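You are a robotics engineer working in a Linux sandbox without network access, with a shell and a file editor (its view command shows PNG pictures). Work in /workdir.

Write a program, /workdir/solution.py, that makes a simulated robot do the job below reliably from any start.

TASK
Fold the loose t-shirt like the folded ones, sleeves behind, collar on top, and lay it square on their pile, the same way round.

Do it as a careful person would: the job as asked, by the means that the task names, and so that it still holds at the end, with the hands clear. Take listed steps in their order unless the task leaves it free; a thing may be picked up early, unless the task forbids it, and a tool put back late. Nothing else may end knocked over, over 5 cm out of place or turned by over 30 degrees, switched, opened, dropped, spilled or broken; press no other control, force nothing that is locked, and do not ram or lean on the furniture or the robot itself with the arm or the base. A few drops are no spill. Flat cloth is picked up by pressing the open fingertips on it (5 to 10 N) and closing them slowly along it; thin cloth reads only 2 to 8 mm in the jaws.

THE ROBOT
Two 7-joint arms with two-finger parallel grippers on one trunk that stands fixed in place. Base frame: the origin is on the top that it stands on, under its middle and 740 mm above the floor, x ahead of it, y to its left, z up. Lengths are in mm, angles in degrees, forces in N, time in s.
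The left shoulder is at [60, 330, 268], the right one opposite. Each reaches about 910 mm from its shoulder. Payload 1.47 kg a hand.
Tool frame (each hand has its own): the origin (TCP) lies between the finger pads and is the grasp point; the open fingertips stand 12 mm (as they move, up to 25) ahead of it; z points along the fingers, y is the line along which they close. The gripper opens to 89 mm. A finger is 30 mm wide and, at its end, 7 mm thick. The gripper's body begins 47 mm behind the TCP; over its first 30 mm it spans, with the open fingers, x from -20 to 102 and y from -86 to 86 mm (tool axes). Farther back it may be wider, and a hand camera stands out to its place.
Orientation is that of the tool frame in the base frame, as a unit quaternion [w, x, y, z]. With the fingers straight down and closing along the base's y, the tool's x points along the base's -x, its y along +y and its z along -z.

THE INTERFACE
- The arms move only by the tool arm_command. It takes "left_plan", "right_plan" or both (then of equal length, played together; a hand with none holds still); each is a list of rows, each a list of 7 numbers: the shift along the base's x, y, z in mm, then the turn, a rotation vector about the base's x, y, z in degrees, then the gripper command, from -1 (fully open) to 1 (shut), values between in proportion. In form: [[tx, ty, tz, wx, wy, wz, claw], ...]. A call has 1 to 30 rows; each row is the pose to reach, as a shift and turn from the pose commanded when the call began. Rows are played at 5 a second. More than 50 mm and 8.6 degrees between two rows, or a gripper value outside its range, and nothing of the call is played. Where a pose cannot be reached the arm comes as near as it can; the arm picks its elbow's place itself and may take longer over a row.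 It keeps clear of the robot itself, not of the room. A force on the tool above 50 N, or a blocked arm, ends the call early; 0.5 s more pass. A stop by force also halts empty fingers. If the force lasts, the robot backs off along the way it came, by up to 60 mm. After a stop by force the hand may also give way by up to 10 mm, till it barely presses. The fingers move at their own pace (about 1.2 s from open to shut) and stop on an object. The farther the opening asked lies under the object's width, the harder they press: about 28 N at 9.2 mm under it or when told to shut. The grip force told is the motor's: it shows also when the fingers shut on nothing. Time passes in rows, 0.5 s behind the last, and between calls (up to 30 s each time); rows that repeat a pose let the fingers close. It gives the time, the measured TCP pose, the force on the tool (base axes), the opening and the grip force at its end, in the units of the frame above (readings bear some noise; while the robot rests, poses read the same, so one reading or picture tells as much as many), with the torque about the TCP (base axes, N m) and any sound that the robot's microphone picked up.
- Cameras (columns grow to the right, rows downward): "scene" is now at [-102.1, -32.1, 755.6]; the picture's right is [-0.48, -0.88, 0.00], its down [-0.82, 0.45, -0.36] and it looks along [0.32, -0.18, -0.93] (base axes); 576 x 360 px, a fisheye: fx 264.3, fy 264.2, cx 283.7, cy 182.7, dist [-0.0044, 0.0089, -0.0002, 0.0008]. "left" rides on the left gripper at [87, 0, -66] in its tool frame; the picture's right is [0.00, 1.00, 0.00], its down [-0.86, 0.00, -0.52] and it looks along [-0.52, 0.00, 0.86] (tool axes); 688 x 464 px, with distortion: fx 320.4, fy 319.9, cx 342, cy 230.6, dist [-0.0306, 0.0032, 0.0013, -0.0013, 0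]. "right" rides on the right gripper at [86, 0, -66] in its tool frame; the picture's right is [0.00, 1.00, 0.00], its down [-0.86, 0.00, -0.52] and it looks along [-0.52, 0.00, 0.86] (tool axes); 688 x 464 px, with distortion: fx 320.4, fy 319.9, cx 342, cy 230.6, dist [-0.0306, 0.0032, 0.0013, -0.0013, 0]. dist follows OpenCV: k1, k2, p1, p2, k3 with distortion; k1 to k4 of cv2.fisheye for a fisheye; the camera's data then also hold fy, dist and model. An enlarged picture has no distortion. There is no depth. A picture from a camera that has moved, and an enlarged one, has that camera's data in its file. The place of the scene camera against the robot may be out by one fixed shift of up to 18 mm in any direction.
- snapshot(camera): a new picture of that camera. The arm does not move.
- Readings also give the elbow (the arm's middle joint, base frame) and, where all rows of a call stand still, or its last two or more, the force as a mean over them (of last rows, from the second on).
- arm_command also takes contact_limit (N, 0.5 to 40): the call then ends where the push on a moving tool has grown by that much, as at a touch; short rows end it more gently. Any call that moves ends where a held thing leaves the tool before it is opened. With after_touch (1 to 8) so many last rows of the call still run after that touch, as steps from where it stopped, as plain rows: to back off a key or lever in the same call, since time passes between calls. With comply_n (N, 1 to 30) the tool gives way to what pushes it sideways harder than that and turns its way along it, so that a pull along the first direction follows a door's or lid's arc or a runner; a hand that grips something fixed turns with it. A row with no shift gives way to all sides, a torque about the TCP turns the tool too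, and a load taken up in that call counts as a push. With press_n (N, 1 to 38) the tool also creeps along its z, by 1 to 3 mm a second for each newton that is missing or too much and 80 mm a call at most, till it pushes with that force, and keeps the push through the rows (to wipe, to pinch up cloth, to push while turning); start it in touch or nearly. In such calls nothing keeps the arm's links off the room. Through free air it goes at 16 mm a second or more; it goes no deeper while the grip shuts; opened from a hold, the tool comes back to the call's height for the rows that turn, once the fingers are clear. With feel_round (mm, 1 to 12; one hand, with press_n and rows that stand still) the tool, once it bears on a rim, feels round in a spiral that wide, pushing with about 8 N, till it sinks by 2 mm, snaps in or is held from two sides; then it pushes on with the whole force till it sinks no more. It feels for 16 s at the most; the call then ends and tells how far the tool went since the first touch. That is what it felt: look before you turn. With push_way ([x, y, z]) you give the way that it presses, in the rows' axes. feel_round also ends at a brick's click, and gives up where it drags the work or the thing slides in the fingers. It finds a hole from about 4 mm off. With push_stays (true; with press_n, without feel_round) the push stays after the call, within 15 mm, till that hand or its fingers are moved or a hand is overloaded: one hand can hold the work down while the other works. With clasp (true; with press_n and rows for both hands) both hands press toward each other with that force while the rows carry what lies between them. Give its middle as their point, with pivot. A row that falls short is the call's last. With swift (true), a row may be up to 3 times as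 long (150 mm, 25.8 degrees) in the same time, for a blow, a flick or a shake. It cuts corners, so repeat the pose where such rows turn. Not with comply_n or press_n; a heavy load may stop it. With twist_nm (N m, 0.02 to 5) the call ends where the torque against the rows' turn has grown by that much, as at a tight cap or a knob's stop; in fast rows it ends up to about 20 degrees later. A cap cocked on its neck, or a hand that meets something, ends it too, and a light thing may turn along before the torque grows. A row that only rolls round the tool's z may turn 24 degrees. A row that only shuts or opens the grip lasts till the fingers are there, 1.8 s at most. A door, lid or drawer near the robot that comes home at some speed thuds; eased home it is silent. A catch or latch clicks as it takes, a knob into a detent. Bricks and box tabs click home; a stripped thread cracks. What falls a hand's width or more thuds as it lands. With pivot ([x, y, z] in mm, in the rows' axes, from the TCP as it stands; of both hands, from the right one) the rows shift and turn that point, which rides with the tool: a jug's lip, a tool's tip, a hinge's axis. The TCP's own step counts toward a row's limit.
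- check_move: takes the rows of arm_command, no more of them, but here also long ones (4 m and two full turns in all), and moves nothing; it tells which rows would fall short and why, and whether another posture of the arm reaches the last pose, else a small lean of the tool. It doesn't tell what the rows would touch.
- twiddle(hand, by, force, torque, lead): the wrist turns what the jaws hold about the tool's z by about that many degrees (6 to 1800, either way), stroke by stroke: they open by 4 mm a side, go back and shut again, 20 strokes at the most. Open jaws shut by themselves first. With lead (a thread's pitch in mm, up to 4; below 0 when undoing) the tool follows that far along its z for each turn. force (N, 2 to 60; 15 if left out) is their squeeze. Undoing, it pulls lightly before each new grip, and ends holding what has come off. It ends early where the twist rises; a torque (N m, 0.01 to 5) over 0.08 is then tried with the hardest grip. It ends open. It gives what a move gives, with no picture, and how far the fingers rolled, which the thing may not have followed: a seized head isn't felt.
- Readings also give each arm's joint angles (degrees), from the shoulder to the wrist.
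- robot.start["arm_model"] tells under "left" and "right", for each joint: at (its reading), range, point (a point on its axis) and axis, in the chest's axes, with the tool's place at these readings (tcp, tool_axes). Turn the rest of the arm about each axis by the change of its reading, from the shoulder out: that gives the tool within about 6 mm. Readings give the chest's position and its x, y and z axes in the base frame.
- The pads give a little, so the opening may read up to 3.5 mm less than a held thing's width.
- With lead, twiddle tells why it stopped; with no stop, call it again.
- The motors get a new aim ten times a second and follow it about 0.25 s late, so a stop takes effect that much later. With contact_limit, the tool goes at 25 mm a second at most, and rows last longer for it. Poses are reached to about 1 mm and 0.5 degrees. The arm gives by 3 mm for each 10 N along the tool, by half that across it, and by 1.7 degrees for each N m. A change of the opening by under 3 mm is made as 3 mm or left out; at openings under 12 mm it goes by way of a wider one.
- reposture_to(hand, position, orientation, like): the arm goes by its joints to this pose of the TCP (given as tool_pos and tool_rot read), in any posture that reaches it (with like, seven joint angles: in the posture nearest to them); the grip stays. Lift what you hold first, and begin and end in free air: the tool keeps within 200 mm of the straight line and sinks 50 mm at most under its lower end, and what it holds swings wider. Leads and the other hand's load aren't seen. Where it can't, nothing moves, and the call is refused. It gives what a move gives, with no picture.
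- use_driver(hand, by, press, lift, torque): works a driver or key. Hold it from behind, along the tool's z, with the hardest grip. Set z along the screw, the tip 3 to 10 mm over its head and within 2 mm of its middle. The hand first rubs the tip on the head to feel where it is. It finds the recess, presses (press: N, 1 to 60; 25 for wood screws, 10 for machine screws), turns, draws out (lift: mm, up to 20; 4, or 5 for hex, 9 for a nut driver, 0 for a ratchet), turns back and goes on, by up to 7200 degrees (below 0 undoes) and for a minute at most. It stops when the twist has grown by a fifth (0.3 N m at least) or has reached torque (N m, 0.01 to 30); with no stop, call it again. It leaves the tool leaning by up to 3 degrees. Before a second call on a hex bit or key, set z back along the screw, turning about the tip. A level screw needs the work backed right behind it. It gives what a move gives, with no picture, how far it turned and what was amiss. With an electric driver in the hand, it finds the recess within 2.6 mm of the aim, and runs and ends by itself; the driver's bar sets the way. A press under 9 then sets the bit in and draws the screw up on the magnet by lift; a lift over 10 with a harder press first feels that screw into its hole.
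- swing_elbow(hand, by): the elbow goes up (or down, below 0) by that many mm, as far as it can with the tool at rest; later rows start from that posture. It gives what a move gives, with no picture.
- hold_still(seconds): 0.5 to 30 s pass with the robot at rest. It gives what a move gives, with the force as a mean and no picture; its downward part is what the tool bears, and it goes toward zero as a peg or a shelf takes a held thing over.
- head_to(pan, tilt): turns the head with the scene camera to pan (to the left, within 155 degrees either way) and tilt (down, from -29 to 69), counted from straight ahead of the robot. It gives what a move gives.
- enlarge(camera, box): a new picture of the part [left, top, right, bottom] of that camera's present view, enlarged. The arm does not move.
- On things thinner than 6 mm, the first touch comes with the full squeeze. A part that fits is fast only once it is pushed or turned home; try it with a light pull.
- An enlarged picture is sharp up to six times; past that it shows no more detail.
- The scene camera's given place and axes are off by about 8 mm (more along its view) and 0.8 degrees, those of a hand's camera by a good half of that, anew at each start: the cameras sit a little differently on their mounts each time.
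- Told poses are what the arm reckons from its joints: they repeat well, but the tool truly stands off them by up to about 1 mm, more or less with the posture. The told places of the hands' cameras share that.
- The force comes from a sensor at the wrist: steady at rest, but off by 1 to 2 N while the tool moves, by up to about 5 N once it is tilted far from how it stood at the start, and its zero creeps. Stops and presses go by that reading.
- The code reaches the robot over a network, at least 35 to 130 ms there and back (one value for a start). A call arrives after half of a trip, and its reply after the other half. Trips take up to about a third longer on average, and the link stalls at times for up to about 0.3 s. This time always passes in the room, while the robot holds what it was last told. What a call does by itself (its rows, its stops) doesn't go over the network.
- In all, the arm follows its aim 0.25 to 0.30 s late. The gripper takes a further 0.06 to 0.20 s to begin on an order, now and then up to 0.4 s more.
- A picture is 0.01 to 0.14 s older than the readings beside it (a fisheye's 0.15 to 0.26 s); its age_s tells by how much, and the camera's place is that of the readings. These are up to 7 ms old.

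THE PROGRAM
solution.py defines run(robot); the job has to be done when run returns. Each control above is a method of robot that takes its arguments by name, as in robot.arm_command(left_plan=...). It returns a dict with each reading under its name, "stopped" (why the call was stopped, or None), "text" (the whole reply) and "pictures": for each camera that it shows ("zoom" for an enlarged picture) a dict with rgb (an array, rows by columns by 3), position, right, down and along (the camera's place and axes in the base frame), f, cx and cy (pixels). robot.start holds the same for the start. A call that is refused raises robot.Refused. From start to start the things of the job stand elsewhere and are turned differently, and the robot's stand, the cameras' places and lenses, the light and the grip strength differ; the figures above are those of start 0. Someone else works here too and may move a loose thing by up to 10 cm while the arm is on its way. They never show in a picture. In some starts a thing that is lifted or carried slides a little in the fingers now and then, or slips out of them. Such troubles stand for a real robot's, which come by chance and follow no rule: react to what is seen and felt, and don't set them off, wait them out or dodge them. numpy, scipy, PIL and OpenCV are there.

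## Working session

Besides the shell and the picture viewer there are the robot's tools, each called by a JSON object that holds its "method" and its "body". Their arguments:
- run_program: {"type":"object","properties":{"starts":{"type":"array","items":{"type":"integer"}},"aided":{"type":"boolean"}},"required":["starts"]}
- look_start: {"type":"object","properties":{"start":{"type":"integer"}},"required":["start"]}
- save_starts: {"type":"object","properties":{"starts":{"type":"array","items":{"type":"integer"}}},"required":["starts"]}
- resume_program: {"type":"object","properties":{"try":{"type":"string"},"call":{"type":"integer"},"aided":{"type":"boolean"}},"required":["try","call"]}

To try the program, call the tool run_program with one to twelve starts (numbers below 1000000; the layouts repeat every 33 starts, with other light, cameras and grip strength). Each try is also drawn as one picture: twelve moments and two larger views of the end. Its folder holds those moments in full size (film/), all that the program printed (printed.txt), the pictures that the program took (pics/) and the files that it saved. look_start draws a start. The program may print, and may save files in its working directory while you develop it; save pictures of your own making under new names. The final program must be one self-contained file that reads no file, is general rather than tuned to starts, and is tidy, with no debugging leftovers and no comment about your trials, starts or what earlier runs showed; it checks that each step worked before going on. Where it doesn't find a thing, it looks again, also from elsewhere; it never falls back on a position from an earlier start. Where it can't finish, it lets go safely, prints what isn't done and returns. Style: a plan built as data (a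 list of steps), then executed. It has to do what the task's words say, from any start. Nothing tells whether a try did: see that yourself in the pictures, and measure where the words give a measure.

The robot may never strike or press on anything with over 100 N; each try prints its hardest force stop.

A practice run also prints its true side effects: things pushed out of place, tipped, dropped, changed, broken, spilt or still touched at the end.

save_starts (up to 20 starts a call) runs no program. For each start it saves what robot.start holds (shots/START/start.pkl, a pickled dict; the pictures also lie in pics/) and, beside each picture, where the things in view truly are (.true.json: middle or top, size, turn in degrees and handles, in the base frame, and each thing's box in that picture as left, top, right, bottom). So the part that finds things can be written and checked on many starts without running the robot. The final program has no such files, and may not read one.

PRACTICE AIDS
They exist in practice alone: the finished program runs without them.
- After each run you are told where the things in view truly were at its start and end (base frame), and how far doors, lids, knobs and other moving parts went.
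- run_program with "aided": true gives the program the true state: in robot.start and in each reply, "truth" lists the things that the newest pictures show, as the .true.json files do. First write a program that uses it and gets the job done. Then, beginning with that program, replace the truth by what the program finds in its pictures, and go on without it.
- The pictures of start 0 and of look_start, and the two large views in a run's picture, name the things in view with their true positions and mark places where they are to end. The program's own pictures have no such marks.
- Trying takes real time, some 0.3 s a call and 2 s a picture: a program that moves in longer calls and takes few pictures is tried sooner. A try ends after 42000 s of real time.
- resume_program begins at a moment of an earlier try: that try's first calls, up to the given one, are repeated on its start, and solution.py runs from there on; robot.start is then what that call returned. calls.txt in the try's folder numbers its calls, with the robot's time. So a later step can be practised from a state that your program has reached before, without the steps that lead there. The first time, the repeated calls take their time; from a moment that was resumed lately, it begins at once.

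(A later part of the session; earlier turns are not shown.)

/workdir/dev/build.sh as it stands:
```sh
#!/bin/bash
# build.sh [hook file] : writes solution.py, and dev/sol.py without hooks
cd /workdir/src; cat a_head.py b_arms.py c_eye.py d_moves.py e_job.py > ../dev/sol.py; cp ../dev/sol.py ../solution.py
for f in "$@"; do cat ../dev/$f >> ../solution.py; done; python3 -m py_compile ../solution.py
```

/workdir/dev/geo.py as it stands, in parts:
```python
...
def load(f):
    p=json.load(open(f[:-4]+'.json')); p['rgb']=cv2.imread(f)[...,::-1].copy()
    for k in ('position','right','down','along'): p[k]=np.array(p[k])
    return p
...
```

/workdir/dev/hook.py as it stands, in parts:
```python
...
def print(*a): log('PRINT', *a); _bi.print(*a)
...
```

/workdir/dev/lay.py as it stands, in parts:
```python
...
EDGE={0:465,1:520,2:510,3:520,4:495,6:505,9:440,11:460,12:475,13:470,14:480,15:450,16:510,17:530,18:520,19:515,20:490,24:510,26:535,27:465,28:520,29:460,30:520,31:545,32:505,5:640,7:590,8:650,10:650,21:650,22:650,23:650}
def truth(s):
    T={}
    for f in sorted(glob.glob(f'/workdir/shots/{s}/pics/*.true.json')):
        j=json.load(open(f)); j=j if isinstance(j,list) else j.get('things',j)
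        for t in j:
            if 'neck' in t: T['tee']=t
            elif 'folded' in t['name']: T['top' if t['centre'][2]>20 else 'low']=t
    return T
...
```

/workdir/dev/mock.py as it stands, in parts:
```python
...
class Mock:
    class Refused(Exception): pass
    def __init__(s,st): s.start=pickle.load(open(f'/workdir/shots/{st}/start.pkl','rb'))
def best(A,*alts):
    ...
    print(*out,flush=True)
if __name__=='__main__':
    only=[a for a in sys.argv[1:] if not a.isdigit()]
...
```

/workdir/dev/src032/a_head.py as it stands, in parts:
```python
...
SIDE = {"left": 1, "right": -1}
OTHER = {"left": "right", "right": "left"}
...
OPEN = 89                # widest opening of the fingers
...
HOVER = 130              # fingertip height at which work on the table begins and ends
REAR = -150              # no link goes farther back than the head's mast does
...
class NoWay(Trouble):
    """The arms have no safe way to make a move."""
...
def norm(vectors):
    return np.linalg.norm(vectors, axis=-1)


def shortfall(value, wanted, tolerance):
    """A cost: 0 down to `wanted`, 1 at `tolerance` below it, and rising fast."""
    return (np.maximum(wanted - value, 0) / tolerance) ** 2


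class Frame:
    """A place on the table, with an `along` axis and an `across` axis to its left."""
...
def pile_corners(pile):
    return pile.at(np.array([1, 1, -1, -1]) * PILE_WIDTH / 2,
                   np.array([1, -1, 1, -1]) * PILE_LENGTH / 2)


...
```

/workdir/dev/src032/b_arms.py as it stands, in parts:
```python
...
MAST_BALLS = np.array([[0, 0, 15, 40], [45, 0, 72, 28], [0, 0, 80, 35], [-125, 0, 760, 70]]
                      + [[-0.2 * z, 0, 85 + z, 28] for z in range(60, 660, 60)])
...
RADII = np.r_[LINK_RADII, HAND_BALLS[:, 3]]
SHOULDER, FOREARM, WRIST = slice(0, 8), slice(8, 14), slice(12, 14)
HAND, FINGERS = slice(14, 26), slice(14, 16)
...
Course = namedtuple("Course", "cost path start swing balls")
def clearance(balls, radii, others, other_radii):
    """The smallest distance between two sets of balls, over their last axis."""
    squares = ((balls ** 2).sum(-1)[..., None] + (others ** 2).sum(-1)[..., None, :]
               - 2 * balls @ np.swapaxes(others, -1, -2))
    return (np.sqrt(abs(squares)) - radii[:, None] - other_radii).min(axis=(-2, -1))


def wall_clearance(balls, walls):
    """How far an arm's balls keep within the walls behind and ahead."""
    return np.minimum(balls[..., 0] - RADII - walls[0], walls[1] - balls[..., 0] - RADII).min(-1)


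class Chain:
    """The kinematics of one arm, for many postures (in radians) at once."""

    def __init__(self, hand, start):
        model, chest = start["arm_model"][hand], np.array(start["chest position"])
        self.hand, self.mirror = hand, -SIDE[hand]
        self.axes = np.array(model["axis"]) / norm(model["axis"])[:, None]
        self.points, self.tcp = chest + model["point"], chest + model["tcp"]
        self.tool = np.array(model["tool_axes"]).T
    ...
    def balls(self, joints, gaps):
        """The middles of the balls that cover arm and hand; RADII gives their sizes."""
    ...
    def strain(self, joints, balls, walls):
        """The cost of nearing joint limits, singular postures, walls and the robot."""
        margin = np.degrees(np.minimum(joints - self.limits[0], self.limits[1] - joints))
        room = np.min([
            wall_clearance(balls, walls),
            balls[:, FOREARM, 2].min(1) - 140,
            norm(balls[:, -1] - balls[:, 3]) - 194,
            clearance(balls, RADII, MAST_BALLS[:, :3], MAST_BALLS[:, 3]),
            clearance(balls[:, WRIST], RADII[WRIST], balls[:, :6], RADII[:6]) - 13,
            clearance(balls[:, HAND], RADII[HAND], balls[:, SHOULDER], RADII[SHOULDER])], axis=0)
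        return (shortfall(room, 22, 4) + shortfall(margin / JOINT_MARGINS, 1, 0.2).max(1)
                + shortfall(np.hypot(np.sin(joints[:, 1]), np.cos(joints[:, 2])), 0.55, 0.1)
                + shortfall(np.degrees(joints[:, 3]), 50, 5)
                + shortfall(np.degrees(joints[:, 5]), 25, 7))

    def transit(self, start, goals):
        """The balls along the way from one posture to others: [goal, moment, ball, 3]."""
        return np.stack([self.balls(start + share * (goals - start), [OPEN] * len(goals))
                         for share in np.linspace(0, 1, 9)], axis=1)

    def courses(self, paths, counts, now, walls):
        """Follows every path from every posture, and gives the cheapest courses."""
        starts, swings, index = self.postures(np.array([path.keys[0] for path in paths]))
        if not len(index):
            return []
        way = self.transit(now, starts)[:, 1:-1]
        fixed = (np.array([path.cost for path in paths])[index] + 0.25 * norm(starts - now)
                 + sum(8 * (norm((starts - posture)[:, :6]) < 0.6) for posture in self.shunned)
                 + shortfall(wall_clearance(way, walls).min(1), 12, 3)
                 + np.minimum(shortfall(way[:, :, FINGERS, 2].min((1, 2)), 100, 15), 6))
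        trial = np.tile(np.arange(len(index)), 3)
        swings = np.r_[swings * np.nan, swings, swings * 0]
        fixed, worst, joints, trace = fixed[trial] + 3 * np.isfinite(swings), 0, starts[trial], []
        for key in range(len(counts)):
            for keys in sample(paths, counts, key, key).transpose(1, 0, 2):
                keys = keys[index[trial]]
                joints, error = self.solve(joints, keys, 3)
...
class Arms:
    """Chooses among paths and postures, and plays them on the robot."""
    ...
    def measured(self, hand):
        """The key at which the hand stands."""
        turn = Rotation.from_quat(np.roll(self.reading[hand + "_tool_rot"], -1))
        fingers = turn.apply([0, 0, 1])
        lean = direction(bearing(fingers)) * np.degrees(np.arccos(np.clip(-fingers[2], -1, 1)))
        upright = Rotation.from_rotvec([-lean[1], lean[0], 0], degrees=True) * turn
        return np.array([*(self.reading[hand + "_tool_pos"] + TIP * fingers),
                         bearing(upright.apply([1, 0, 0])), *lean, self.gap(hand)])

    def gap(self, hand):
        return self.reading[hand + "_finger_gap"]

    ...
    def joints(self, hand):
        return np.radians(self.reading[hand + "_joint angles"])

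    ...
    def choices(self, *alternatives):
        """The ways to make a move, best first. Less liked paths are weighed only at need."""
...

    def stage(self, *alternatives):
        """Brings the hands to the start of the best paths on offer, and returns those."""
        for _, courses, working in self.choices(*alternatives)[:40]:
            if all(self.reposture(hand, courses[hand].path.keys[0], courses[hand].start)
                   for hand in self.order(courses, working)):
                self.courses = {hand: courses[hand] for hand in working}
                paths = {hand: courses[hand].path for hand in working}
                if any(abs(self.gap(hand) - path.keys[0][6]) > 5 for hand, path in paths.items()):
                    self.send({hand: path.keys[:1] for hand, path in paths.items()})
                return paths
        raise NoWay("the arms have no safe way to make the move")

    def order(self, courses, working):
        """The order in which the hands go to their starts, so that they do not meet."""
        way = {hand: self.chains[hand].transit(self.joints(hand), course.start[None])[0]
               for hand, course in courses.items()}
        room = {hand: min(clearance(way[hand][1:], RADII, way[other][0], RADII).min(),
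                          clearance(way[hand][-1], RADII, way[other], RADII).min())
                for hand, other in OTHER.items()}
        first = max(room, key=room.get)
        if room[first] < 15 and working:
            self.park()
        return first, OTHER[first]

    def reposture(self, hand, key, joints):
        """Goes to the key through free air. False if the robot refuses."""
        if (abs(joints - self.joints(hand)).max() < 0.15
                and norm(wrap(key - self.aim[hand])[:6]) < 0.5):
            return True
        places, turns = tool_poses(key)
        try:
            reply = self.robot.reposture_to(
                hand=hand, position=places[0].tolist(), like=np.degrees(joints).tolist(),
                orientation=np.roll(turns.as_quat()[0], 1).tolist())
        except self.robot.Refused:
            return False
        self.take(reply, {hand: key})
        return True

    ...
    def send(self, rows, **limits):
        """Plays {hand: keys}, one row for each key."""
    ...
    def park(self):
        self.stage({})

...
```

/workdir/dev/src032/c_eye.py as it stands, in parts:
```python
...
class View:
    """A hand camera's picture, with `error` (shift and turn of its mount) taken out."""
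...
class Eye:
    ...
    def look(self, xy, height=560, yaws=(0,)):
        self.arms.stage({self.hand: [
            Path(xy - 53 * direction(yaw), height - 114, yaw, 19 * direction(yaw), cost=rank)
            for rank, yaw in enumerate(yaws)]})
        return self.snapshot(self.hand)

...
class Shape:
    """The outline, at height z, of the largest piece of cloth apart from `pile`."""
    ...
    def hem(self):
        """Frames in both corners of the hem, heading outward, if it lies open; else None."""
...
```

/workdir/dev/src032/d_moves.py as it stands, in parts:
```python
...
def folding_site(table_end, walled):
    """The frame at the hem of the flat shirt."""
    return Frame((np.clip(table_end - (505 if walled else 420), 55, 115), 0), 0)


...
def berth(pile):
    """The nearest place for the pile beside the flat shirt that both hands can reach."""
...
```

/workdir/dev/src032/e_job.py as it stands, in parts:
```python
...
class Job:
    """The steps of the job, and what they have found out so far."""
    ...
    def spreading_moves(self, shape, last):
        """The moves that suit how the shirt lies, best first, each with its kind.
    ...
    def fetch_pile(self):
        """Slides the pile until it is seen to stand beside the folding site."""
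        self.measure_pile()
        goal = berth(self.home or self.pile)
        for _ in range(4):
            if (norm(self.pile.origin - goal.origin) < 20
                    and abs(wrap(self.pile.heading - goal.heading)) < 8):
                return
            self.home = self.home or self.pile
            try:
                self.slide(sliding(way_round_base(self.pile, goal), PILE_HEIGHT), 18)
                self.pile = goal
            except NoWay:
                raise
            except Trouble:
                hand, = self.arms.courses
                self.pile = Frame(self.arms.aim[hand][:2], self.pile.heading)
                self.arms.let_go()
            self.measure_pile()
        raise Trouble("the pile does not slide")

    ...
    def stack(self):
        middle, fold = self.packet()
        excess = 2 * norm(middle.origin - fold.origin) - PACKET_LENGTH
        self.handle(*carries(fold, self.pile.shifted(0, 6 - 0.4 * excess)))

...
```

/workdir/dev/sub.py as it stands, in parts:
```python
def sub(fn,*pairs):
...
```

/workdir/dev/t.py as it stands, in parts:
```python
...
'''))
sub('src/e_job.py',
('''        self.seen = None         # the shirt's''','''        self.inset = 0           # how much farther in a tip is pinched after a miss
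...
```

```bash
cd /workdir/dev; cat rl.py lay.py why.py; cat > k410.py <<'EOF'
import sys,pickle,time
from rl import *; import sol
from lay import *
np.set_printoptions(precision=0,suppress=True,linewidth=220)
class Kin:
    class Refused(Exception): pass
    def __init__(s,st):
        s.start=pickle.load(open(f'/workdir/shots/{st}/start.pkl','rb')); s.r=dict(s.start); s.C={h:Chain(h,s.start) for h in SIDE}; s.quiet=False; s.log=[]
    def reposture_to(s,hand,position,like,orientation):
        q0=np.radians(s.r[hand+'_joint angles']); q1=np.radians(like); o=OTHER[hand]
        J=q0+np.linspace(0,1,61)[:,None]*(q1-q0); B=s.C[hand].balls(J,[89]*61); O=s.C[o].balls(np.radians(s.r[o+'_joint angles'])[None],[89])
        c=clearance(B,RADII,O,RADII); own=np.minimum(clearance(B,RADII,MAST_BALLS[:,:3],MAST_BALLS[:,3]),clearance(B[:,HAND],RADII[HAND],B[:,SHOULDER],RADII[SHOULDER]))
        D=norm(B[c.argmin()][:,None]-O[0])-RADII[:,None]-RADII
        s.log.append((c.min(),own.min()))
        if not s.quiet: print('  repo',hand,np.array(position),np.array(like),'other %.0f at %d (ends %.0f %.0f) balls'%(c.min(),c.argmin(),c[0],c[-1]),np.unravel_index(D.argmin(),D.shape),'own %.0f'%own.min(),'low %.0f'%B[:,FINGERS,2].min())
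        s.r=dict(s.r); s.r.update({hand+'_joint angles':list(like),hand+'_tool_pos':list(position),hand+'_tool_rot':list(orientation),'stopped':None}); return s.r
    def arm_command(s,**k):
        s.r=dict(s.r); s.r['stopped']=None
        for h in SIDE:
            if h+'_plan' in k: s.r[h+'_finger_gap']=(1-k[h+'_plan'][-1][6])/2*89
        return s.r
if __name__=='__main__':
    st=14; R=Kin(st); J=Job(R); T=truth(st); A=J.arms
    pile=J.pile=Frame(T['top']['centre'][:2],T['top']['yaw']+90); walled=J.walled=pile.along[0]>0; end=J.table_end=EDGE[st]
    if walled: A.walls=(-np.inf,end-10)
    J.site=folding_site(end,walled); print(pile.origin,pile.heading,walled,end)
    if abs(pile_corners(pile)[:,1]).min()<245: J.pile=berth(pile)
    J.eye.snapshot=lambda h:None
    for pic in (298,306,314):
        V=View(load(f'/workdir/runs/032_start410/pics/{pic}_left.png')); print(pic,V.position)
        J.eye.look(V.position[:2]); J.seen=S=Shape(V,J.pile,end,6); J.inset=15*(pic==306)
        moves=[m for m in J.spreading_moves(S,'laid') if m[1]]; print([m[0] for m in moves],S.face_up,[(c.origin,c.heading) for c in S.hem() or []])
        t=time.time(); A.stage(*moves[pic==314][1]); print(time.time()-t)
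EOF
python3 k410.py
```

```text
"""helpers to reload what a run saw"""
import re,glob,numpy as np
from sol import *
from geo import load
F=lambda x,y,h:Frame((x,y),h)
Frame.__repr__ = lambda f: f"F({f.origin[0]:.1f},{f.origin[1]:.1f},{f.heading:.1f})"
np.set_printoptions(precision=1,suppress=True,linewidth=220)
def shapes(d):
    """[(map number, call, state, truth text)]"""
    out=[]; st=None
    for l in open(d+'/log.txt'):
        if l.startswith(' STATE'): st=eval(l[7:],dict(np=np,F=F,array=np.array))
        m=re.match(r' PILE (F\(.*?\))',l)
        if m and st: st=dict(st,pile=eval(m[1]))
        m=re.match(r' SHAPE m(\d+) #(\d+).*?whole\w+ (.*)',l)
        if m: out.append((int(m[1]),int(m[2]),st,m[3]))
    return out
def view(d,call,st):
    f=glob.glob(f'{d}/pics/{call:03d}_*.png')[0]; return View(load(f),np.array(st['error'])*(st['hand'] in f))
def shape(d,m,z=6):
    _,call,st,t=[s for s in shapes(d) if s[0]==m][0]; return Shape(view(d,call,st),st['pile'],st['table_end'],z),st,t
import pickle
def pk(f,z=None):
    v,p,end,z0,t=pickle.load(open(f,'rb')); V=View(v['picture']); vars(V).update(v); return Shape(V,p and Frame(*p),end,z0 if z is None else z),t
import json,glob,numpy as np
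EDGE={0:465,1:520,2:510,3:520,4:495,6:505,9:440,11:460,12:475,13:470,14:480,15:450,16:510,17:530,18:520,19:515,20:490,24:510,26:535,27:465,28:520,29:460,30:520,31:545,32:505,5:640,7:590,8:650,10:650,21:650,22:650,23:650}
def truth(s):
    T={}
    for f in sorted(glob.glob(f'/workdir/shots/{s}/pics/*.true.json')):
        j=json.load(open(f)); j=j if isinstance(j,list) else j.get('things',j)
        for t in j:
            if 'neck' in t: T['tee']=t
            elif 'folded' in t['name']: T['top' if t['centre'][2]>20 else 'low']=t
    return T
SIDES={}
for k,v in EDGE.items():
    if v<560: EDGE[k]=454 if v<478 else 504
EDGE.update({22:615,8:642,10:615,21:616,23:613,5:642,7:592}); SIDES={30:722,19:722,22:672,2:524,6:418,8:468,10:570,11:520,14:522,18:614,21:470,23:472,27:470,28:420,29:470}
from sol import *
def why(A,ch):
    out=[]; tr={}
    for h,C in ch.items():
        p=C.path; cn=row_counts([c.path for c in ch.values() if len(c.path.keys)==len(p.keys)])
        c=A.chains[h]; j=C.start[None]; W={}
        for key in range(len(cn)):
            for k in sample([p],cn,key,key)[0]:
                j,e=c.solve(j,k[None],3); b=c.balls(j,k[None,6])
                for name,(v,cost) in {**c.terms(j,b,A.walls),'err':(e,e**2)}.items():
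                    if cost[0]>W.get(name,(0.7,))[0]: W[name]=(cost[0],v[0],key,np.degrees(j[0]))
            if key and np.isfinite(C.swing) and k[2]>ALOFT: j=c.swinging(j,k[None],C.swing)[-1]
        if len(cn)>1 or W: out.append(f'   {h} c{C.cost:.1f} sw{np.degrees(C.swing):.0f} yaw{wrap(p.keys[0][3]):.0f} pc{p.cost:.1f} q0{np.degrees(C.start).round()}: '+' | '.join(f'{n}={w[1]:.1f}(c{w[0]:.0f} key{w[2]}'+(f' q{w[3].round()}' if n in('lim','sing') else '')+')' for n,w in W.items()))
    L,R=ch['left'].balls,ch['right'].balls
    g=norm(L[:,:,None]-R[:,None])-RADII[:,None]-RADII; n,a,b=np.unravel_index(g.argmin(),g.shape)
    if g.min()<35: out.append(f'   apart {g.min():.0f} row{n}/{len(g)} balls {a},{b}')
    return '\n'.join(out)
def terms(self,joints,balls,walls):
    margin = np.degrees(np.minimum(joints - self.limits[0], self.limits[1] - joints)); margin=(margin/JOINT_MARGINS).min(1)
    R=dict(wall=wall_clearance(balls,walls),fore=balls[:, FOREARM, 2].min(1) - 140,
       wrist=clearance(balls[:, WRIST], RADII[WRIST], balls[:, :6], RADII[:6]) - 13,near=norm(balls[:, -1] - balls[:, 3]) - 194,mast=clearance(balls, RADII, MAST_BALLS[:, :3], MAST_BALLS[:, 3]),own=clearance(balls[:, HAND], RADII[HAND], balls[:, SHOULDER], RADII[SHOULDER]))
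    T={k:(v,shortfall(v,22,4)) for k,v in R.items()}
    s=np.hypot(np.sin(joints[:, 1]), np.cos(joints[:, 2])); d=np.degrees(joints)
    T.update(lim=(margin,shortfall(margin,1,.2)),sing=(s,shortfall(s,.55,.1)),j4=(d[:,3],shortfall(d[:,3],50,5)),j6=(d[:,5],shortfall(d[:,5],25,7)))
    return T
Chain.terms=terms
[259. 145.] 176.0 False 504
298 [298.  -0. 561.]
  repo right [ 340. -420.  325.] [-31. -37.  10. 133.   6.  84. -24.] other 260 at 0 (ends 260 321) balls (np.int64(16), np.int64(17)) own 156 low 268
  repo left [236.  -0. 470.] [ 21. -29.  35. 102.   0.  91.  54.] other 213 at 57 (ends 321 214) balls (np.int64(16), np.int64(5)) own 142 low 337
['hem laid', 'hem laid', 'stretched', 'drawn', 'drawn', 'drawn'] False [(array([358., 156.]), 42), (array([102., 176.]), 132)]
  repo left [340. 420. 325.] [ 50. -56. -40. 130. -33.  97.  20.] other 214 at 0 (ends 214 415) balls (np.int64(16), np.int64(5)) own 142 low 317
  repo left [344. 144. 156.] [ 59. -22. -25. 149. -11.  51.  -6.] other 345 at 60 (ends 415 345) balls (np.int64(16), np.int64(4)) own 202 low 147
  repo right [114. 162. 156.] [ 84.   9.   0. 118.  -0.  53.  42.] other -54 at 48 (ends 345 50) balls (np.int64(20), np.int64(23)) own 107 low 147
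0.48812437057495117
306 [298.   0. 561.]
  repo left [340. 420. 325.] [ 50. -56. -40. 130. -33.  97.  20.] other 47 at 60 (ends 50 47) balls (np.int64(4), np.int64(17)) own 202 low 147
  repo right [ 340. -420.  325.] [ 50. -56. -40. 130. -33.  97.  20.] other 47 at 0 (ends 47 456) balls (np.int64(17), np.int64(4)) own 107 low 147
  repo left [237.  -0. 470.] [ 54. -22.  14. 102. -12.  92.  66.] other 301 at 60 (ends 456 301) balls (np.int64(16), np.int64(17)) own 155 low 317
['hem laid', 'hem laid', 'stretched', 'drawn', 'drawn', 'drawn'] False [(array([358., 158.]), 42), (array([102., 176.]), 132)]
  repo left [340. 420. 325.] [ 50. -56. -40. 130. -33.  97.  20.] other 301 at 0 (ends 301 456) balls (np.int64(16), np.int64(17)) own 155 low 317
  repo left [333. 136. 156.] [ 60. -23. -24. 150. -11.  51.  -3.] other 402 at 60 (ends 456 402) balls (np.int64(16), np.int64(4)) own 202 low 147
  repo right [124. 151. 156.] [ 82.   8.   0. 120.  -0.  52.  40.] other -37 at 46 (ends 402 62) balls (np.int64(20), np.int64(24)) own 115 low 147
0.43103933334350586
314 [298.   0. 561.]
  repo left [340. 420. 325.] [ 50. -56. -40. 130. -33.  97.  20.] other 60 at 60 (ends 62 60) balls (np.int64(4), np.int64(17)) own 202 low 147
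  repo right [ 340. -420.  325.] [ 50. -56. -40. 130. -33.  97.  20.] other 60 at 0 (ends 60 456) balls (np.int64(17), np.int64(4)) own 115 low 147
  repo left [237.   0. 470.] [ 54. -22.  14. 102. -12.  92.  66.] other 301 at 60 (ends 456 301) balls (np.int64(16), np.int64(17)) own 155 low 317
['hem laid', 'hem laid', 'stretched', 'drawn', 'drawn', 'drawn'] False [(array([358., 156.]), 42), (array([102., 176.]), 132)]
  repo left [109. 158. 155.] [124. -61. -32. 166. -35.  87. -21.] other 258 at 49 (ends 301 298) balls (np.int64(20), np.int64(4)) own 50 low 147
  repo right [344. 144. 156.] [ 59.  20.   0. 104.  -0.  57. -73.] other 80 at 60 (ends 298 80) balls (np.int64(13), np.int64(12)) own 189 low 147
0.9161415100097656
```

```bash
cd /workdir; cat dev/sub.py; cd dev; python3 - <<'EOF'
import os; os.chdir('/workdir'); import sys; sys.path.insert(0,'dev')
from sub import sub
sub('src/b_arms.py',
('''def wall_clearance(balls, walls):
    """How far an arm's balls keep within the walls behind and ahead."""
    return np.minimum(balls[..., 0] - RADII - walls[0], walls[1] - balls[..., 0] - RADII).min(-1)
''','''def free_room(balls, walls):
    """How far an arm keeps from the walls behind and ahead, the mast and its own shoulder."""
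    return np.min([
        np.minimum(balls[..., 0] - RADII - walls[0], walls[1] - balls[..., 0] - RADII).min(-1),
        clearance(balls, RADII, MAST_BALLS[:, :3], MAST_BALLS[:, 3]),
        clearance(balls[..., HAND, :], RADII[HAND], balls[..., SHOULDER, :], RADII[SHOULDER])], 0)


def routes(courses, rests):
    """The orders in which the hands can go to their courses: straight, or by way of a rest."""
    orders = list(OTHER.items())
    for resting, order in product([(), ("left",), ("right",), *orders], orders):
        yield [(hand, rests[hand]) for hand in resting] + [(hand, courses[hand]) for hand in order]
'''),
('''            wall_clearance(balls, walls),
            balls[:, FOREARM, 2].min(1) - 140,
            norm(balls[:, -1] - balls[:, 3]) - 194,
            clearance(balls, RADII, MAST_BALLS[:, :3], MAST_BALLS[:, 3]),
            clearance(balls[:, WRIST], RADII[WRIST], balls[:, :6], RADII[:6]) - 13,
            clearance(balls[:, HAND], RADII[HAND], balls[:, SHOULDER], RADII[SHOULDER])], axis=0)
''','''            free_room(balls, walls),
            balls[:, FOREARM, 2].min(1) - 140,
            norm(balls[:, -1] - balls[:, 3]) - 194,
            clearance(balls[:, WRIST], RADII[WRIST], balls[:, :6], RADII[:6]) - 13], axis=0)
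'''),
('''    def transit(self, start, goals):
        """The balls along the way from one posture to others: [goal, moment, ball, 3]."""
        return np.stack([self.balls(start + share * (goals - start), [OPEN] * len(goals))
                         for share in np.linspace(0, 1, 9)], axis=1)
''','''    def transit(self, start, goals, moments):
        """The balls along the way from one posture to others: [goal, moment, ball, 3]."""
        joints = np.linspace(start, np.atleast_2d(goals), moments, axis=1).reshape(-1, 7)
        return self.balls(joints, [OPEN] * len(joints)).reshape(-1, moments, len(RADII), 3)
'''),
('way = self.transit(now, starts)[:, 1:-1]','way = self.transit(now, starts, 9)[:, 1:-1]'),
('shortfall(wall_clearance(way, walls).min(1), 12, 3)','shortfall(free_room(way, walls).min(1), 12, 3)'),
('    def stage(self','    def reposture(','''    def stage(self, *alternatives):
        """Brings the hands to the start of the best paths on offer, and returns those."""
        rests = [courses for _, courses, _ in self.choices({})[:1]]
        for (_, courses, working), rest in product(self.choices(*alternatives)[:200], rests):
            route = next(filter(self.is_clear, routes(courses, rest)), None)
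            self.courses = {hand: courses[hand] for hand in working}
            if route and all(self.reposture(hand, course.path.keys[0], course.start)
                             for hand, course in route):
                paths = {hand: courses[hand].path for hand in working}
                if any(abs(self.gap(hand) - path.keys[0][6]) > 5 for hand, path in paths.items()):
                    self.send({hand: path.keys[:1] for hand, path in paths.items()})
                return paths
        raise NoWay("the arms have no safe way to make the move")

    def is_clear(self, route):
        """Whether the arms, moving one at a time, keep their distance all along a route."""
        joints = {hand: self.joints(hand) for hand in SIDE}
        for hand, course in route:
            way = self.chains[hand].transit(joints[hand], course.start, 40)[0]
            other = self.chains[OTHER[hand]].balls(joints[OTHER[hand]][None], [OPEN])
            for room, wanted in ((clearance(way, RADII, other, RADII), 20),
                                 (free_room(way, self.walls), 0)):
                if room.min() < min(wanted, room[0] - 5, room[-1] - 5):
                    return False
            joints[hand] = course.start
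        return True

'''))
EOF
bash /workdir/dev/build.sh; grep -n "def reposture" -B6 -A3 /workdir/src/b_arms.py; python3 k410.py
```

```text
def sub(fn,*pairs):
    fn='/workdir/'+fn; s=open(fn).read()
    for p in pairs:
        if len(p)==2:
            assert s.count(p[0])==1,(fn,p[0],s.count(p[0])); s=s.replace(*p)
        else:
            a=s.index(p[0]); b=s.index(p[1],a) if p[1] else len(s); s=s[:a]+p[2]+s[b:]
    open(fn,'w').write(s)
268-                                 (free_room(way, self.walls), 0)):
269-                if room.min() < min(wanted, room[0] - 5, room[-1] - 5):
270-                    return False
271-            joints[hand] = course.start
272-        return True
273-
274:    def reposture(self, hand, key, joints):
275-        """Goes to the key through free air. False if the robot refuses."""
276-        if (abs(joints - self.joints(hand)).max() < 0.15
277-                and norm(wrap(key - self.aim[hand])[:6]) < 0.5):
[259. 145.] 176.0 False 504
298 [298.  -0. 561.]
  repo left [236.  -0. 470.] [ 21. -29.  35. 102.   0.  91.  54.] other 134 at 60 (ends 260 134) balls (np.int64(16), np.int64(9)) own 142 low 337
  repo right [ 340. -420.  325.] [-31. -37.  10. 133.   6.  84. -24.] other 134 at 0 (ends 134 214) balls (np.int64(9), np.int64(16)) own 156 low 268
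['hem laid', 'hem laid', 'stretched', 'drawn', 'drawn', 'drawn'] False [(array([358., 156.]), 42), (array([102., 176.]), 132)]
  repo left [340. 420. 325.] [ 50. -56. -40. 130. -33.  97.  20.] other 214 at 0 (ends 214 415) balls (np.int64(16), np.int64(5)) own 142 low 317
  repo right [114. 162. 156.] [ 84.   9.   0. 118.  -0.  53.  42.] other 47 at 60 (ends 415 47) balls (np.int64(17), np.int64(4)) own 107 low 147
  repo left [344. 144. 156.] [ 59. -22. -25. 149. -11.  51.  -6.] other 47 at 0 (ends 47 50) balls (np.int64(4), np.int64(17)) own 202 low 147
0.4784367084503174
306 [298.   0. 561.]
  repo left [340. 420. 325.] [ 50. -56. -40. 130. -33.  97.  20.] other 47 at 60 (ends 50 47) balls (np.int64(4), np.int64(17)) own 202 low 147
  repo right [ 340. -420.  325.] [ 50. -56. -40. 130. -33.  97.  20.] other 47 at 0 (ends 47 456) balls (np.int64(17), np.int64(4)) own 107 low 147
  repo left [237.  -0. 470.] [ 54. -22.  14. 102. -12.  92.  66.] other 301 at 60 (ends 456 301) balls (np.int64(16), np.int64(17)) own 155 low 317
['hem laid', 'hem laid', 'stretched', 'drawn', 'drawn', 'drawn'] False [(array([358., 158.]), 42), (array([102., 176.]), 132)]
  repo left [340. 420. 325.] [ 50. -56. -40. 130. -33.  97.  20.] other 301 at 0 (ends 301 456) balls (np.int64(16), np.int64(17)) own 155 low 317
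  repo right [124. 151. 156.] [ 82.   8.   0. 120.  -0.  52.  40.] other 60 at 60 (ends 456 60) balls (np.int64(17), np.int64(4)) own 115 low 147
  repo left [333. 136. 156.] [ 60. -23. -24. 150. -11.  51.  -3.] other 60 at 0 (ends 60 62) balls (np.int64(4), np.int64(17)) own 202 low 147
0.4344289302825928
314 [298.   0. 561.]
  repo left [340. 420. 325.] [ 50. -56. -40. 130. -33.  97.  20.] other 60 at 60 (ends 62 60) balls (np.int64(4), np.int64(17)) own 202 low 147
  repo right [ 340. -420.  325.] [ 50. -56. -40. 130. -33.  97.  20.] other 60 at 0 (ends 60 456) balls (np.int64(17), np.int64(4)) own 115 low 147
  repo left [237.   0. 470.] [ 54. -22.  14. 102. -12.  92.  66.] other 301 at 60 (ends 456 301) balls (np.int64(16), np.int64(17)) own 155 low 317
['hem laid', 'hem laid', 'stretched', 'drawn', 'drawn', 'drawn'] False [(array([358., 156.]), 42), (array([102., 176.]), 132)]
  repo left [109. 158. 155.] [124. -61. -32. 166. -35.  87. -21.] other 258 at 49 (ends 301 298) balls (np.int64(20), np.int64(4)) own 50 low 147
  repo right [344. 144. 156.] [ 59.  20.   0. 104.  -0.  57. -73.] other 80 at 60 (ends 298 80) balls (np.int64(13), np.int64(12)) own 189 low 147
0.900162935256958
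```

```bash
cd /workdir/dev; python3 - <<'EOF'
from sub import sub
sub('src/b_arms.py',
('def routes(courses','class Chain:','''def lowest_dip(rooms):
    """The least of the clearances along a way, apart from those that its ends force on it."""
    banks = np.minimum(np.maximum.accumulate(rooms), np.maximum.accumulate(rooms[::-1])[::-1])
    return rooms[rooms < banks - 5].min(initial=50)


def routes(courses, rests):
    """The turns in which the hands can go to their courses: straight, or by way of a rest."""
    orders = list(OTHER.items())
    detours = [[]] + [[(hand, rest[hand]) for hand in order[:count]]
                      for rest, count, order in product(rests, (1, 2), orders)]
    return [detour + [(hand, courses[hand]) for hand in order]
            for detour, order in product(detours, orders)]


'''),
('    def stage(self','    def reposture(','''    def stage(self, *alternatives):
        """Brings the hands to the start of the best paths on offer, and returns those."""
        rests = [courses for _, courses, _ in self.choices({})[:1]]
        for _, courses, working in self.choices(*alternatives)[:150]:
            route = max(routes(courses, rests), key=lambda way: self.leeway(way) - 10 * len(way))
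            self.courses = {hand: courses[hand] for hand in working}
            if self.leeway(route) > 20 and all(
                    self.reposture(hand, course.path.keys[0], course.start)
                    for hand, course in route):
                paths = {hand: courses[hand].path for hand in working}
                if any(abs(self.gap(hand) - path.keys[0][6]) > 5 for hand, path in paths.items()):
                    self.send({hand: path.keys[:1] for hand, path in paths.items()})
                return paths
        raise NoWay("the arms have no safe way to make the move")

    def leeway(self, route):
        """How near the arms pass each other, the robot and the walls along a route."""
        joints, apart, own = {hand: self.joints(hand) for hand in SIDE}, [], []
        for hand, course in route:
            way = self.chains[hand].transit(joints[hand], course.start, 40)[0]
            other = self.chains[OTHER[hand]].balls(joints[OTHER[hand]][None], [OPEN])
            apart.append(clearance(way, RADII, other, RADII))
            own.append(lowest_dip(free_room(way, self.walls) + 20))
            joints[hand] = course.start
        return min(lowest_dip(np.concatenate(apart)), *own)

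'''))
sub('src/e_job.py',('''                hand, = self.arms.courses
                self.pile = Frame(self.arms.aim[hand][:2], self.pile.heading)
''','''                hand, = self.arms.courses
                if self.arms.aim[hand][2] < HOVER:
                    self.pile = Frame(self.arms.aim[hand][:2], self.pile.heading)
'''))
EOF
bash /workdir/dev/build.sh; python3 k410.py | cut -c1-150; ls -d ../runs/*/log.txt | cut -c9-11 | uniq -c
cat > tr2.py <<'EOF'
"""replay logged stagings: is there a route from the logged state to the logged goal?"""
import sys,pickle,time; from rl import *
from k410 import Kin
from lay import *
R=Kin(0); A=Arms(R); out=[]
for d in sorted(sum((glob.glob(f'/workdir/runs/{r}_start*') for r in sys.argv[1:]),[])):
    q={}; plan=None; A.walls=(REAR,np.inf); before=None
    def flush():
        global before
        if before and len(before)==2:
            for h in SIDE: A.reading[h+'_joint angles']=np.degrees(before[h[0]])
            C={h:Course(0,None,q[h[0]],0,0) for h in SIDE}
            r=max(routes(C,[]),key=A.leeway); direct=A.leeway(r); l=direct; n=2; nr=1
            if direct<40:
                rests=[c for _,c,_ in A.choices({})[:1]]; nr=len(rests)
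                r=max(routes(C,rests),key=lambda w:A.leeway(w)-10*len(w)); l=A.leeway(r); n=len(r)
            out.append((l,direct,n,nr,d[14:],call,plan,dict(before),A.walls))
        before=None
    for l in open(d+'/log.txt'):
        if l.startswith(' STATE'):
            m=re.search(r"'table_end': (?:np.float64\()?([\d.]+)\)?, 'walled': (?:np\.)?(True)",l)
            if m: A.walls=(-np.inf,float(m[1])-10)
        if l.startswith(' plan') and 'order park' not in l: flush(); plan=' '.join(l.split()[1:3]); before=dict(q) if 'NONE' not in l else None
        m=re.match(r'  #(\d+) (\w+) r\d+ t([\d.]+)',l)
        if not m: continue
        if m[2]!='repo': flush()
        call=m[1]
        for h,gg,qq in re.findall(r'([lr])\[[-\d,]+\] F\[.*?\] g([\d.]+) q(\[.*?\])',l): q[h]=np.radians(eval(qq))
X=np.array([o[:4] for o in out]); print(len(X),'routes',np.bincount(X[:,2].astype(int)),'none',(X[:,0]<=20).sum(),'norest',(X[:,3]==0).sum())
for o in sorted(out,key=lambda o:o[0])[:30]: print(np.round(o[:4]),*o[4:7])
pickle.dump(out,open('stagings.pkl','wb'))
EOF
```

```text
[259. 145.] 176.0 False 504
298 [298.  -0. 561.]
  repo left [236.  -0. 470.] [ 21. -29.  35. 102.   0.  91.  54.] other 134 at 60 (ends 260 134) balls (np.int64(16), np.int64(9)) own 142 low 337
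  repo right [ 340. -420.  325.] [-31. -37.  10. 133.   6.  84. -24.] other 134 at 0 (ends 134 214) balls (np.int64(9), np.int64(16)) own 156 low 268
['hem laid', 'hem laid', 'stretched', 'drawn', 'drawn', 'drawn'] False [(array([358., 156.]), 42), (array([102., 176.]), 132)]
  repo left [340. 420. 325.] [ 50. -56. -40. 130. -33.  97.  20.] other 214 at 0 (ends 214 415) balls (np.int64(16), np.int64(5)) own 142 low 317
  repo right [114. 162. 156.] [ 84.   9.   0. 118.  -0.  53.  42.] other 47 at 60 (ends 415 47) balls (np.int64(17), np.int64(4)) own 107 low 147
  repo left [344. 144. 156.] [ 59. -22. -25. 149. -11.  51.  -6.] other 47 at 0 (ends 47 50) balls (np.int64(4), np.int64(17)) own 202 low 147
0.4832603931427002
306 [298.   0. 561.]
  repo left [340. 420. 325.] [ 50. -56. -40. 130. -33.  97.  20.] other 47 at 60 (ends 50 47) balls (np.int64(4), np.int64(17)) own 202 low 147
  repo right [ 340. -420.  325.] [ 50. -56. -40. 130. -33.  97.  20.] other 47 at 0 (ends 47 456) balls (np.int64(17), np.int64(4)) own 107 low 147
  repo left [237.  -0. 470.] [ 54. -22.  14. 102. -12.  92.  66.] other 301 at 60 (ends 456 301) balls (np.int64(16), np.int64(17)) own 155 low 317
['hem laid', 'hem laid', 'stretched', 'drawn', 'drawn', 'drawn'] False [(array([358., 158.]), 42), (array([102., 176.]), 132)]
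  repo left [340. 420. 325.] [ 50. -56. -40. 130. -33.  97.  20.] other 301 at 0 (ends 301 456) balls (np.int64(16), np.int64(17)) own 155 low 317
  repo right [124. 151. 156.] [ 82.   8.   0. 120.  -0.  52.  40.] other 60 at 60 (ends 456 60) balls (np.int64(17), np.int64(4)) own 115 low 147
  repo left [333. 136. 156.] [ 60. -23. -24. 150. -11.  51.  -3.] other 60 at 0 (ends 60 62) balls (np.int64(4), np.int64(17)) own 202 low 147
0.44010019302368164
314 [298.   0. 561.]
  repo left [340. 420. 325.] [ 50. -56. -40. 130. -33.  97.  20.] other 60 at 60 (ends 62 60) balls (np.int64(4), np.int64(17)) own 202 low 147
  repo right [ 340. -420.  325.] [ 50. -56. -40. 130. -33.  97.  20.] other 60 at 0 (ends 60 456) balls (np.int64(17), np.int64(4)) own 115 low 147
  repo left [237.   0. 470.] [ 54. -22.  14. 102. -12.  92.  66.] other 301 at 60 (ends 456 301) balls (np.int64(16), np.int64(17)) own 155 low 317
['hem laid', 'hem laid', 'stretched', 'drawn', 'drawn', 'drawn'] False [(array([358., 156.]), 42), (array([102., 176.]), 132)]
  repo left [109. 158. 155.] [124. -61. -32. 166. -35.  87. -21.] other 258 at 49 (ends 301 298) balls (np.int64(20), np.int64(4)) own 50 low 147
  repo right [344. 144. 156.] [ 59.  20.   0. 104.  -0.  57. -73.] other 80 at 60 (ends 298 80) balls (np.int64(13), np.int64(12)) own 189 low 147
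0.9299192428588867
      2 006
      6 007
     12 008
      1 009
     12 011
      3 012
      4 013
      6 014
     12 015
     12 016
     12 017
     12 018
      6 019
     12 020
     12 021
     12 022
     12 023
     12 026
     12 028
     12 031
```

```bash
cd /workdir/dev; time python3 tr2.py 020 021 022 023 026 028 031
```

```text
3640 routes [   0    0 3436  203    1] none 26 norest 8
[-111. -111.    2.    0.] 028_start286 13 calibrate look
[-109. -109.    2.    0.] 020_start22 13 calibrate look
[-108. -108.    2.    0.] 023_start187 13 calibrate look
[-108. -108.    2.    1.] 028_start286 11 calibrate look
[-107. -107.    2.    0.] 022_start154 13 calibrate look
[-105. -105.    2.    0.] 020_start22 11 calibrate look
[-103. -103.    2.    0.] 023_start187 11 calibrate look
[-100. -111.    3.    1.] 022_start154 11 calibrate look
[-92. -92.   2.   0.] 022_start137 136 look_at_pile look
[-85. -85.   2.   0.] 028_start269 136 look_at_pile look
[-46. -46.   2.   1.] 031_start335 7 calibrate look
[-28. -28.   2.   1.] 028_start285 7 calibrate look
[-28. -28.   2.   1.] 021_start107 7 calibrate look
[-28. -28.   2.   1.] 031_start371 7 calibrate look
[-27. -27.   2.   1.] 021_start122 7 calibrate look
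[-27. -27.   2.   1.] 020_start21 7 calibrate look
[-27. -27.   2.   1.] 031_start338 7 calibrate look
[-26. -26.   2.   1.] 021_start120 7 calibrate look
[1. 1. 2. 1.] 031_start335 143 shape look
[5. 5. 2. 1.] 023_start175 144 shape look
[13. -4.  3.  1.] 022_start154 430 _run_code spread
[14. 14.  2.  1.] 028_start286 113 _run_code spread
[16. 16.  2.  1.] 026_start203 222 _run_code spread
[17. 17.  2.  1.] 021_start106 28 look_at_pile look
[18. 18.  2.  1.] 020_start7 22 look_at_pile look
[19. 19.  2.  1.] 031_start337 28 look_at_pile look
[ 21. -12.   3.   1.] 023_start170 64 _run_code spread
[21. -3.  3.  1.] 023_start175 259 _run_code spread
[ 22. -13.   3.   1.] 021_start120 61 _run_code spread
[23. 23.  2.  1.] 031_start368 65 _run_code spread
real	0m36.671s
user	0m36.175s
sys	0m0.577s
```

```bash
cd /workdir/dev; grep -n -B12 -A4 '^  #136 ' ../runs/028_start269/log.txt | cut -c1-260; grep -n -B6 -A1 '^  #143 ' ../runs/031_start335/log.txt | cut -c1-260;  grep -n -B4 -A14 '^  #7 ' ../runs/028_start286/log.txt | cut -c1-200
```

```text
175-  #127 arm_ r1 t282.2 l[372,85,159] F[0.4,0.5,0.0] g55.9 q[75,-13,-38,140,-6,48,128] r[361,-70,159] F[0.1,-0.1,0.0] g55.9 q[37,-10,2,141,5,47,130] 
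176-  #128 arm_ r1 t283.3 l[372,85,78] F[0.0,0.3,0.2] g55.9 q[76,1,-39,145,7,32,117] r[361,-70,77] F[0.0,-0.4,0.1] g55.9 q[37,0,3,146,5,31,129] 
177-  #129 arm_ r40 t285.9 l[372,85,30] F[0.0,0.2,1.8] g55.9 q[74,10,-34,146,22,25,106] r[361,-70,31] F[-0.1,-0.1,1.9] g55.9 q[37,8,3,147,6,22,129] 
178-  #130 arm_ r27 t286.7 l[373,85,29] F[-0.1,-0.3,3.6] g55.9 q[73,11,-34,146,23,24,105] r[361,-70,29] F[-0.2,-0.4,3.6] g55.9 q[37,8,3,147,6,22,129] 
179-  #131 arm_ r27 t287.6 l[373,85,28] F[0.7,0.5,5.2] g56.4 q[73,11,-34,146,23,24,105] r[363,-70,28] F[0.5,-1.3,5.4] g56.7 q[37,9,3,147,6,21,129] 
180-  #132 arm_ r100 t290.1 l[374,84,31] F[-0.2,1.1,11.3] g7.3 q[73,10,-34,146,23,24,105] r[364,-68,31] F[-1.3,0.0,11.2] g7.3 q[37,9,3,146,6,22,129] 
181-  #133 arm_ r203 t296.9 l[363,-262,318] F[0.2,-1.7,-0.3] g6.8 q[80,39,-29,53,14,84,144] r[357,-429,316] F[-0.1,2.0,-0.9] g6.8 q[22,-45,-43,134,-3,79,81] 
182-  #134 arm_ r174 t304.0 l[214,-254,216] F[0.4,0.3,0.1] g32.0 q[96,26,-26,88,14,65,154] r[205,-422,216] F[-0.1,-0.2,0.1] g32.0 q[-5,-63,-39,157,-11,89,71] 
183- STATE {'hand': 'right', 'error': [-4.51, 4.25, -5.97, 0.5, 0.22, 0.11], 'table_end': np.int64(640), 'walled': np.True_, 'pile': F(314.4,-338.9,-2.6), 'home': F(275.0,-279.9,-2.3), 'site': F(115.0,0.0,0.0), 'body': F(109.5,20.6,1.2), 'rejections': 0, 'inse
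184-STEP check that it lies square #134 t304.0 real3140
185- plan look_at_pile look cost 1.1 r:pc0.0,swnan,k[261, -337, 326, -2, 19, -1]
186-  #135 repo r2 t307.6 l[340,420,325] F[0.2,0.2,0.1] g32.0 q[46,-54,-39,131,-31,95,18] 
187:  #136 repo r1 t309.4 r[254,-336,350] F[-0.3,0.0,0.0] g32.0 q[29,-78,-10,149,-18,90,24] 
188-  #137 arm_ r1 t311.1 r[253,-337,350] F[-0.1,-0.1,0.1] g88.9 q[29,-78,-10,149,-18,91,24] 
189- SHAPE m10 #138 mid[ 311.8 -337.6] area41892 upTrue wholeTrue ([[374, -316, 47], [354, -365, 48], [366, -395, 53], [349, -268, 50]], [424.0, -332.0, 43.0], 0.28, 81.0)
190- FULL {'tee': {'name': 'embroidered red t-shirt', 'centre': [303.0, -337.0, 58.0], 'corners': [[203.0, -422.0, 61.0], [417.0, -425.0, 44.0], [419.0, -248.0, 60.0], [209.0, -250.0, 52.0]], 'top_z': 81.0, 'own_corners': [[374.0, -316.0, 47.0], [354.0, -365.0
191- NEAT True [ 5.4 -1.9  9.8  2.3  5.8  0.6  4.8  2.6] 0
160-  #136 arm_ r34 t293.0 l[373,127,451] F[0.1,-0.3,-0.6] g4.0 q[122,-40,-51,94,-33,111,-67] r[373,-127,450] F[-0.3,0.6,-0.2] g3.5 q[17,-16,12,96,3,100,-108] 
161-  #137 arm_ r16 t294.5 l[373,140,450] F[0.3,-2.1,-0.3] g4.0 q[120,-42,-49,95,-33,112,-67] r[373,-140,450] F[-0.4,2.3,0.0] g3.5 q[17,-17,11,97,3,100,-110] 
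162- HANG 140 ([386.0, 24.0, 255.0], [[364.0, -133.0, 424.0], [365.0, 131.0, 422.0], [367.0, 193.0, 141.0], [380.0, -142.0, 135.0]], [398.0, 44.0, 67.0])
163-  #141 arm_ r72 t302.4 l[156,140,169] F[0.5,-0.3,0.4] g31.9 q[110,-69,-57,158,-31,82,-44] r[156,-141,168] F[1.6,-1.1,0.3] g32.3 q[32,-39,14,158,23,78,-105] 
164- plan shape look cost 1.1 r:pc0.0,swnan,k[275, 0, 446, 0, 19, 0]
165-  #142 repo r1 t304.7 l[340,420,325] F[0.3,-0.1,0.0] g31.9 q[48,-55,-39,130,-32,96,18] 
166:  #143 repo r2 t308.3 r[267,1,470] F[-1.9,0.8,0.2] g32.3 q[-15,-43,47,100,21,93,33] 
167-  #144 arm_ r1 t310.2 r[267,0,470] F[-1.7,1.0,-0.2] g88.4 q[-15,-43,47,100,21,93,33] 
7-  #5 repo r2 t14.2 r[269,-147,470] F[0.1,-0.1,-0.1] g88.8 q[12,-33,27,104,-5,108,94] 
8- STATE {'hand': 'right', 'error': [0.0, 0.0, 0.0, 0.0, 0.0, 0.0], 'table_end': None, 'walled': False, 'pile': F(276.3,-391.9,-12.7), 'home': None, 'site': None, 'body': None, 'rejections': 0, 'inset
9-STEP measure the table and the pile #6 t14.2 real12
10- plan survey look cost 0.3 r:pc0.0,swnan,k[417, -80, 446, 0, 19, 0]
11:  #7 repo r1 t16.5 r[410,-80,469] F[0.0,-0.3,-0.3] g88.8 q[19,-18,18,100,-6,82,37] 
12- EDGE (np.int64(632), np.True_)
13- plan calibrate look cost 0.2 r:pc0.0,swnan,k[268, -256, 406, -17, 18, -5]
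14-  #9 repo r1 t18.4 r[260,-254,429] F[-0.4,-0.2,-0.1] g88.8 q[17,-59,8,130,-5,93,38] 
15- plan calibrate look cost 0.4 r:pc0.0,swnan,k[205, -467, 186, -17, 18, -5]
16-  #11 repo r1 t20.7 r[197,-465,209] F[0.1,-0.1,0.0] g88.8 q[-32,-91,-22,175,-16,78,-18] 
17- plan calibrate look cost 0.5 r:pc0.0,swnan,k[215, -453, 216, 93, -1, 19]
18-  #13 repo r2 t23.6 r[216,-461,240] F[-0.1,0.0,0.3] g88.8 q[7,-63,-43,148,-20,93,-107] 
19- plan calibrate look cost 0.3 r:pc0.0,swnan,k[345, -445, 406, 93, -1, 19]
20-  #15 repo r2 t26.4 r[344,-454,430] F[-0.1,-0.2,-0.1] g88.8 q[28,-33,-42,104,-3,105,-102] 
21- plan calibrate look cost 1.0 r:pc0.0,swnan,k[361, -389, 406, -127, -11, -15]
22-  #17 repo r4 t32.8 r[366,-383,430] F[0.0,0.1,0.4] g88.8 q[1,-20,1,104,-15,108,126] 
23- plan calibrate look cost 0.3 r:pc0.0,swnan,k[257, -312, 216, -127, -11, -15]
24-  #19 repo r1 t34.9 r[262,-305,239] F[-0.1,-0.2,0.0] g88.8 q[6,-43,11,150,-5,88,140] 
25- EDGE (np.int64(634), np.True_)
```

```bash
cd /workdir/dev; python3 - <<'EOF'
s=open('tr2.py').read()
s=s.replace('''        if l.startswith(' STATE'):
            m=re.search(r"'table_end': (?:np.float64\\()?([\\d.]+)\\)?, 'walled': (?:np\\.)?(True)",l)
''','''        if l.startswith(' EDGE'):
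            flush(); m=re.search(r"\\((\\d+)\\)?, (?:np\\.)?(True)",l)
''')
open('tr2.py','w').write(s)
EOF
python3 tr2.py 020 021 022 023 026 028 031 | head -24
cat > tr3.py <<'EOF'
"""from every logged state with a tight route: can the arms go and look, and park?"""
import pickle,time; from rl import *; from k410 import Kin
out=pickle.load(open('stagings.pkl','rb')); bad=0; W=[]
sel=sorted(out,key=lambda o:o[1])[:260]+out[::25]
for o in sel:
    for what in ('left','right','park'):
        R=Kin(0); R.quiet=True
        for h in SIDE: R.r[h+'_joint angles']=R.start[h+'_joint angles']=np.degrees(o[7][h[0]])
        J=Job(R); J.arms.walls=o[8]; J.eye.snapshot=lambda h:None; t=time.time()
        try:
            if what=='park': J.arms.park()
            else: J.eye.hand=what; J.eye.look(np.array([300.,0]))
            W.append((*np.min(R.log,axis=0),time.time()-t,len(R.log)))
        except NoWay: print('NOWAY',what,o[4:7]); bad+=1
W=np.array(W); print(len(W),bad,np.percentile(W,[0,1,5,50,100],axis=0))
EOF
time python3 tr3.py
```

```text
3640 routes [   0    0 3453  186    1] none 2 norest 0
[3. 3. 2. 1.] 020_start7 12 calibrate look
[13. -4.  3.  1.] 022_start154 430 _run_code spread
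[24. 24.  2.  1.] 022_start154 234 _run_code spread
[24. 24.  2.  1.] 022_start152 412 look_at_pile look
[25. 25.  2.  1.] 023_start185 58 _run_code spread
[26. 26.  2.  1.] 021_start129 47 _run_code spread
[26. 26.  2.  1.] 026_start225 61 _run_code spread
[26. 26.  2.  1.] 028_start277 6 calibrate look
[27. 27.  2.  1.] 021_start99 59 _run_code spread
[27. 27.  2.  1.] 020_start27 18 look_at_pile look
[27. 27.  2.  1.] 026_start207 319 look_at_pile look
[27. 27.  2.  1.] 020_start7 36 shape look
[27. 27.  2.  1.] 022_start134 10 calibrate look
[27. 27.  2.  1.] 026_start213 27 _run_code spread
[28. 28.  2.  1.] 022_start144 153 look_at_pile look
[28. 28.  2.  1.] 026_start225 18 look_at_pile look
[28. 28.  2.  1.] 028_start291 18 look_at_pile look
[28. 28.  2.  1.] 020_start27 6 calibrate look
[28. 28.  2.  1.] 028_start291 6 calibrate look
[28. 28.  2.  1.] 020_start2 58 _run_code spread
[28. 28.  2.  1.] 031_start342 54 _run_code spread
[28. 28.  2.  1.] 021_start117 122 look_at_pile look
[29. 29.  2.  1.] 023_start177 111 look_at_pile look
1218 0 [[ 24.  11.   0.   2.]
 [ 45.  27.   0.   2.]
 [ 69.  53.   0.   2.]
 [285. 136.   0.   2.]
 [502. 202.   0.   3.]]
real	1m51.025s
user	1m50.715s
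sys	0m0.421s
```

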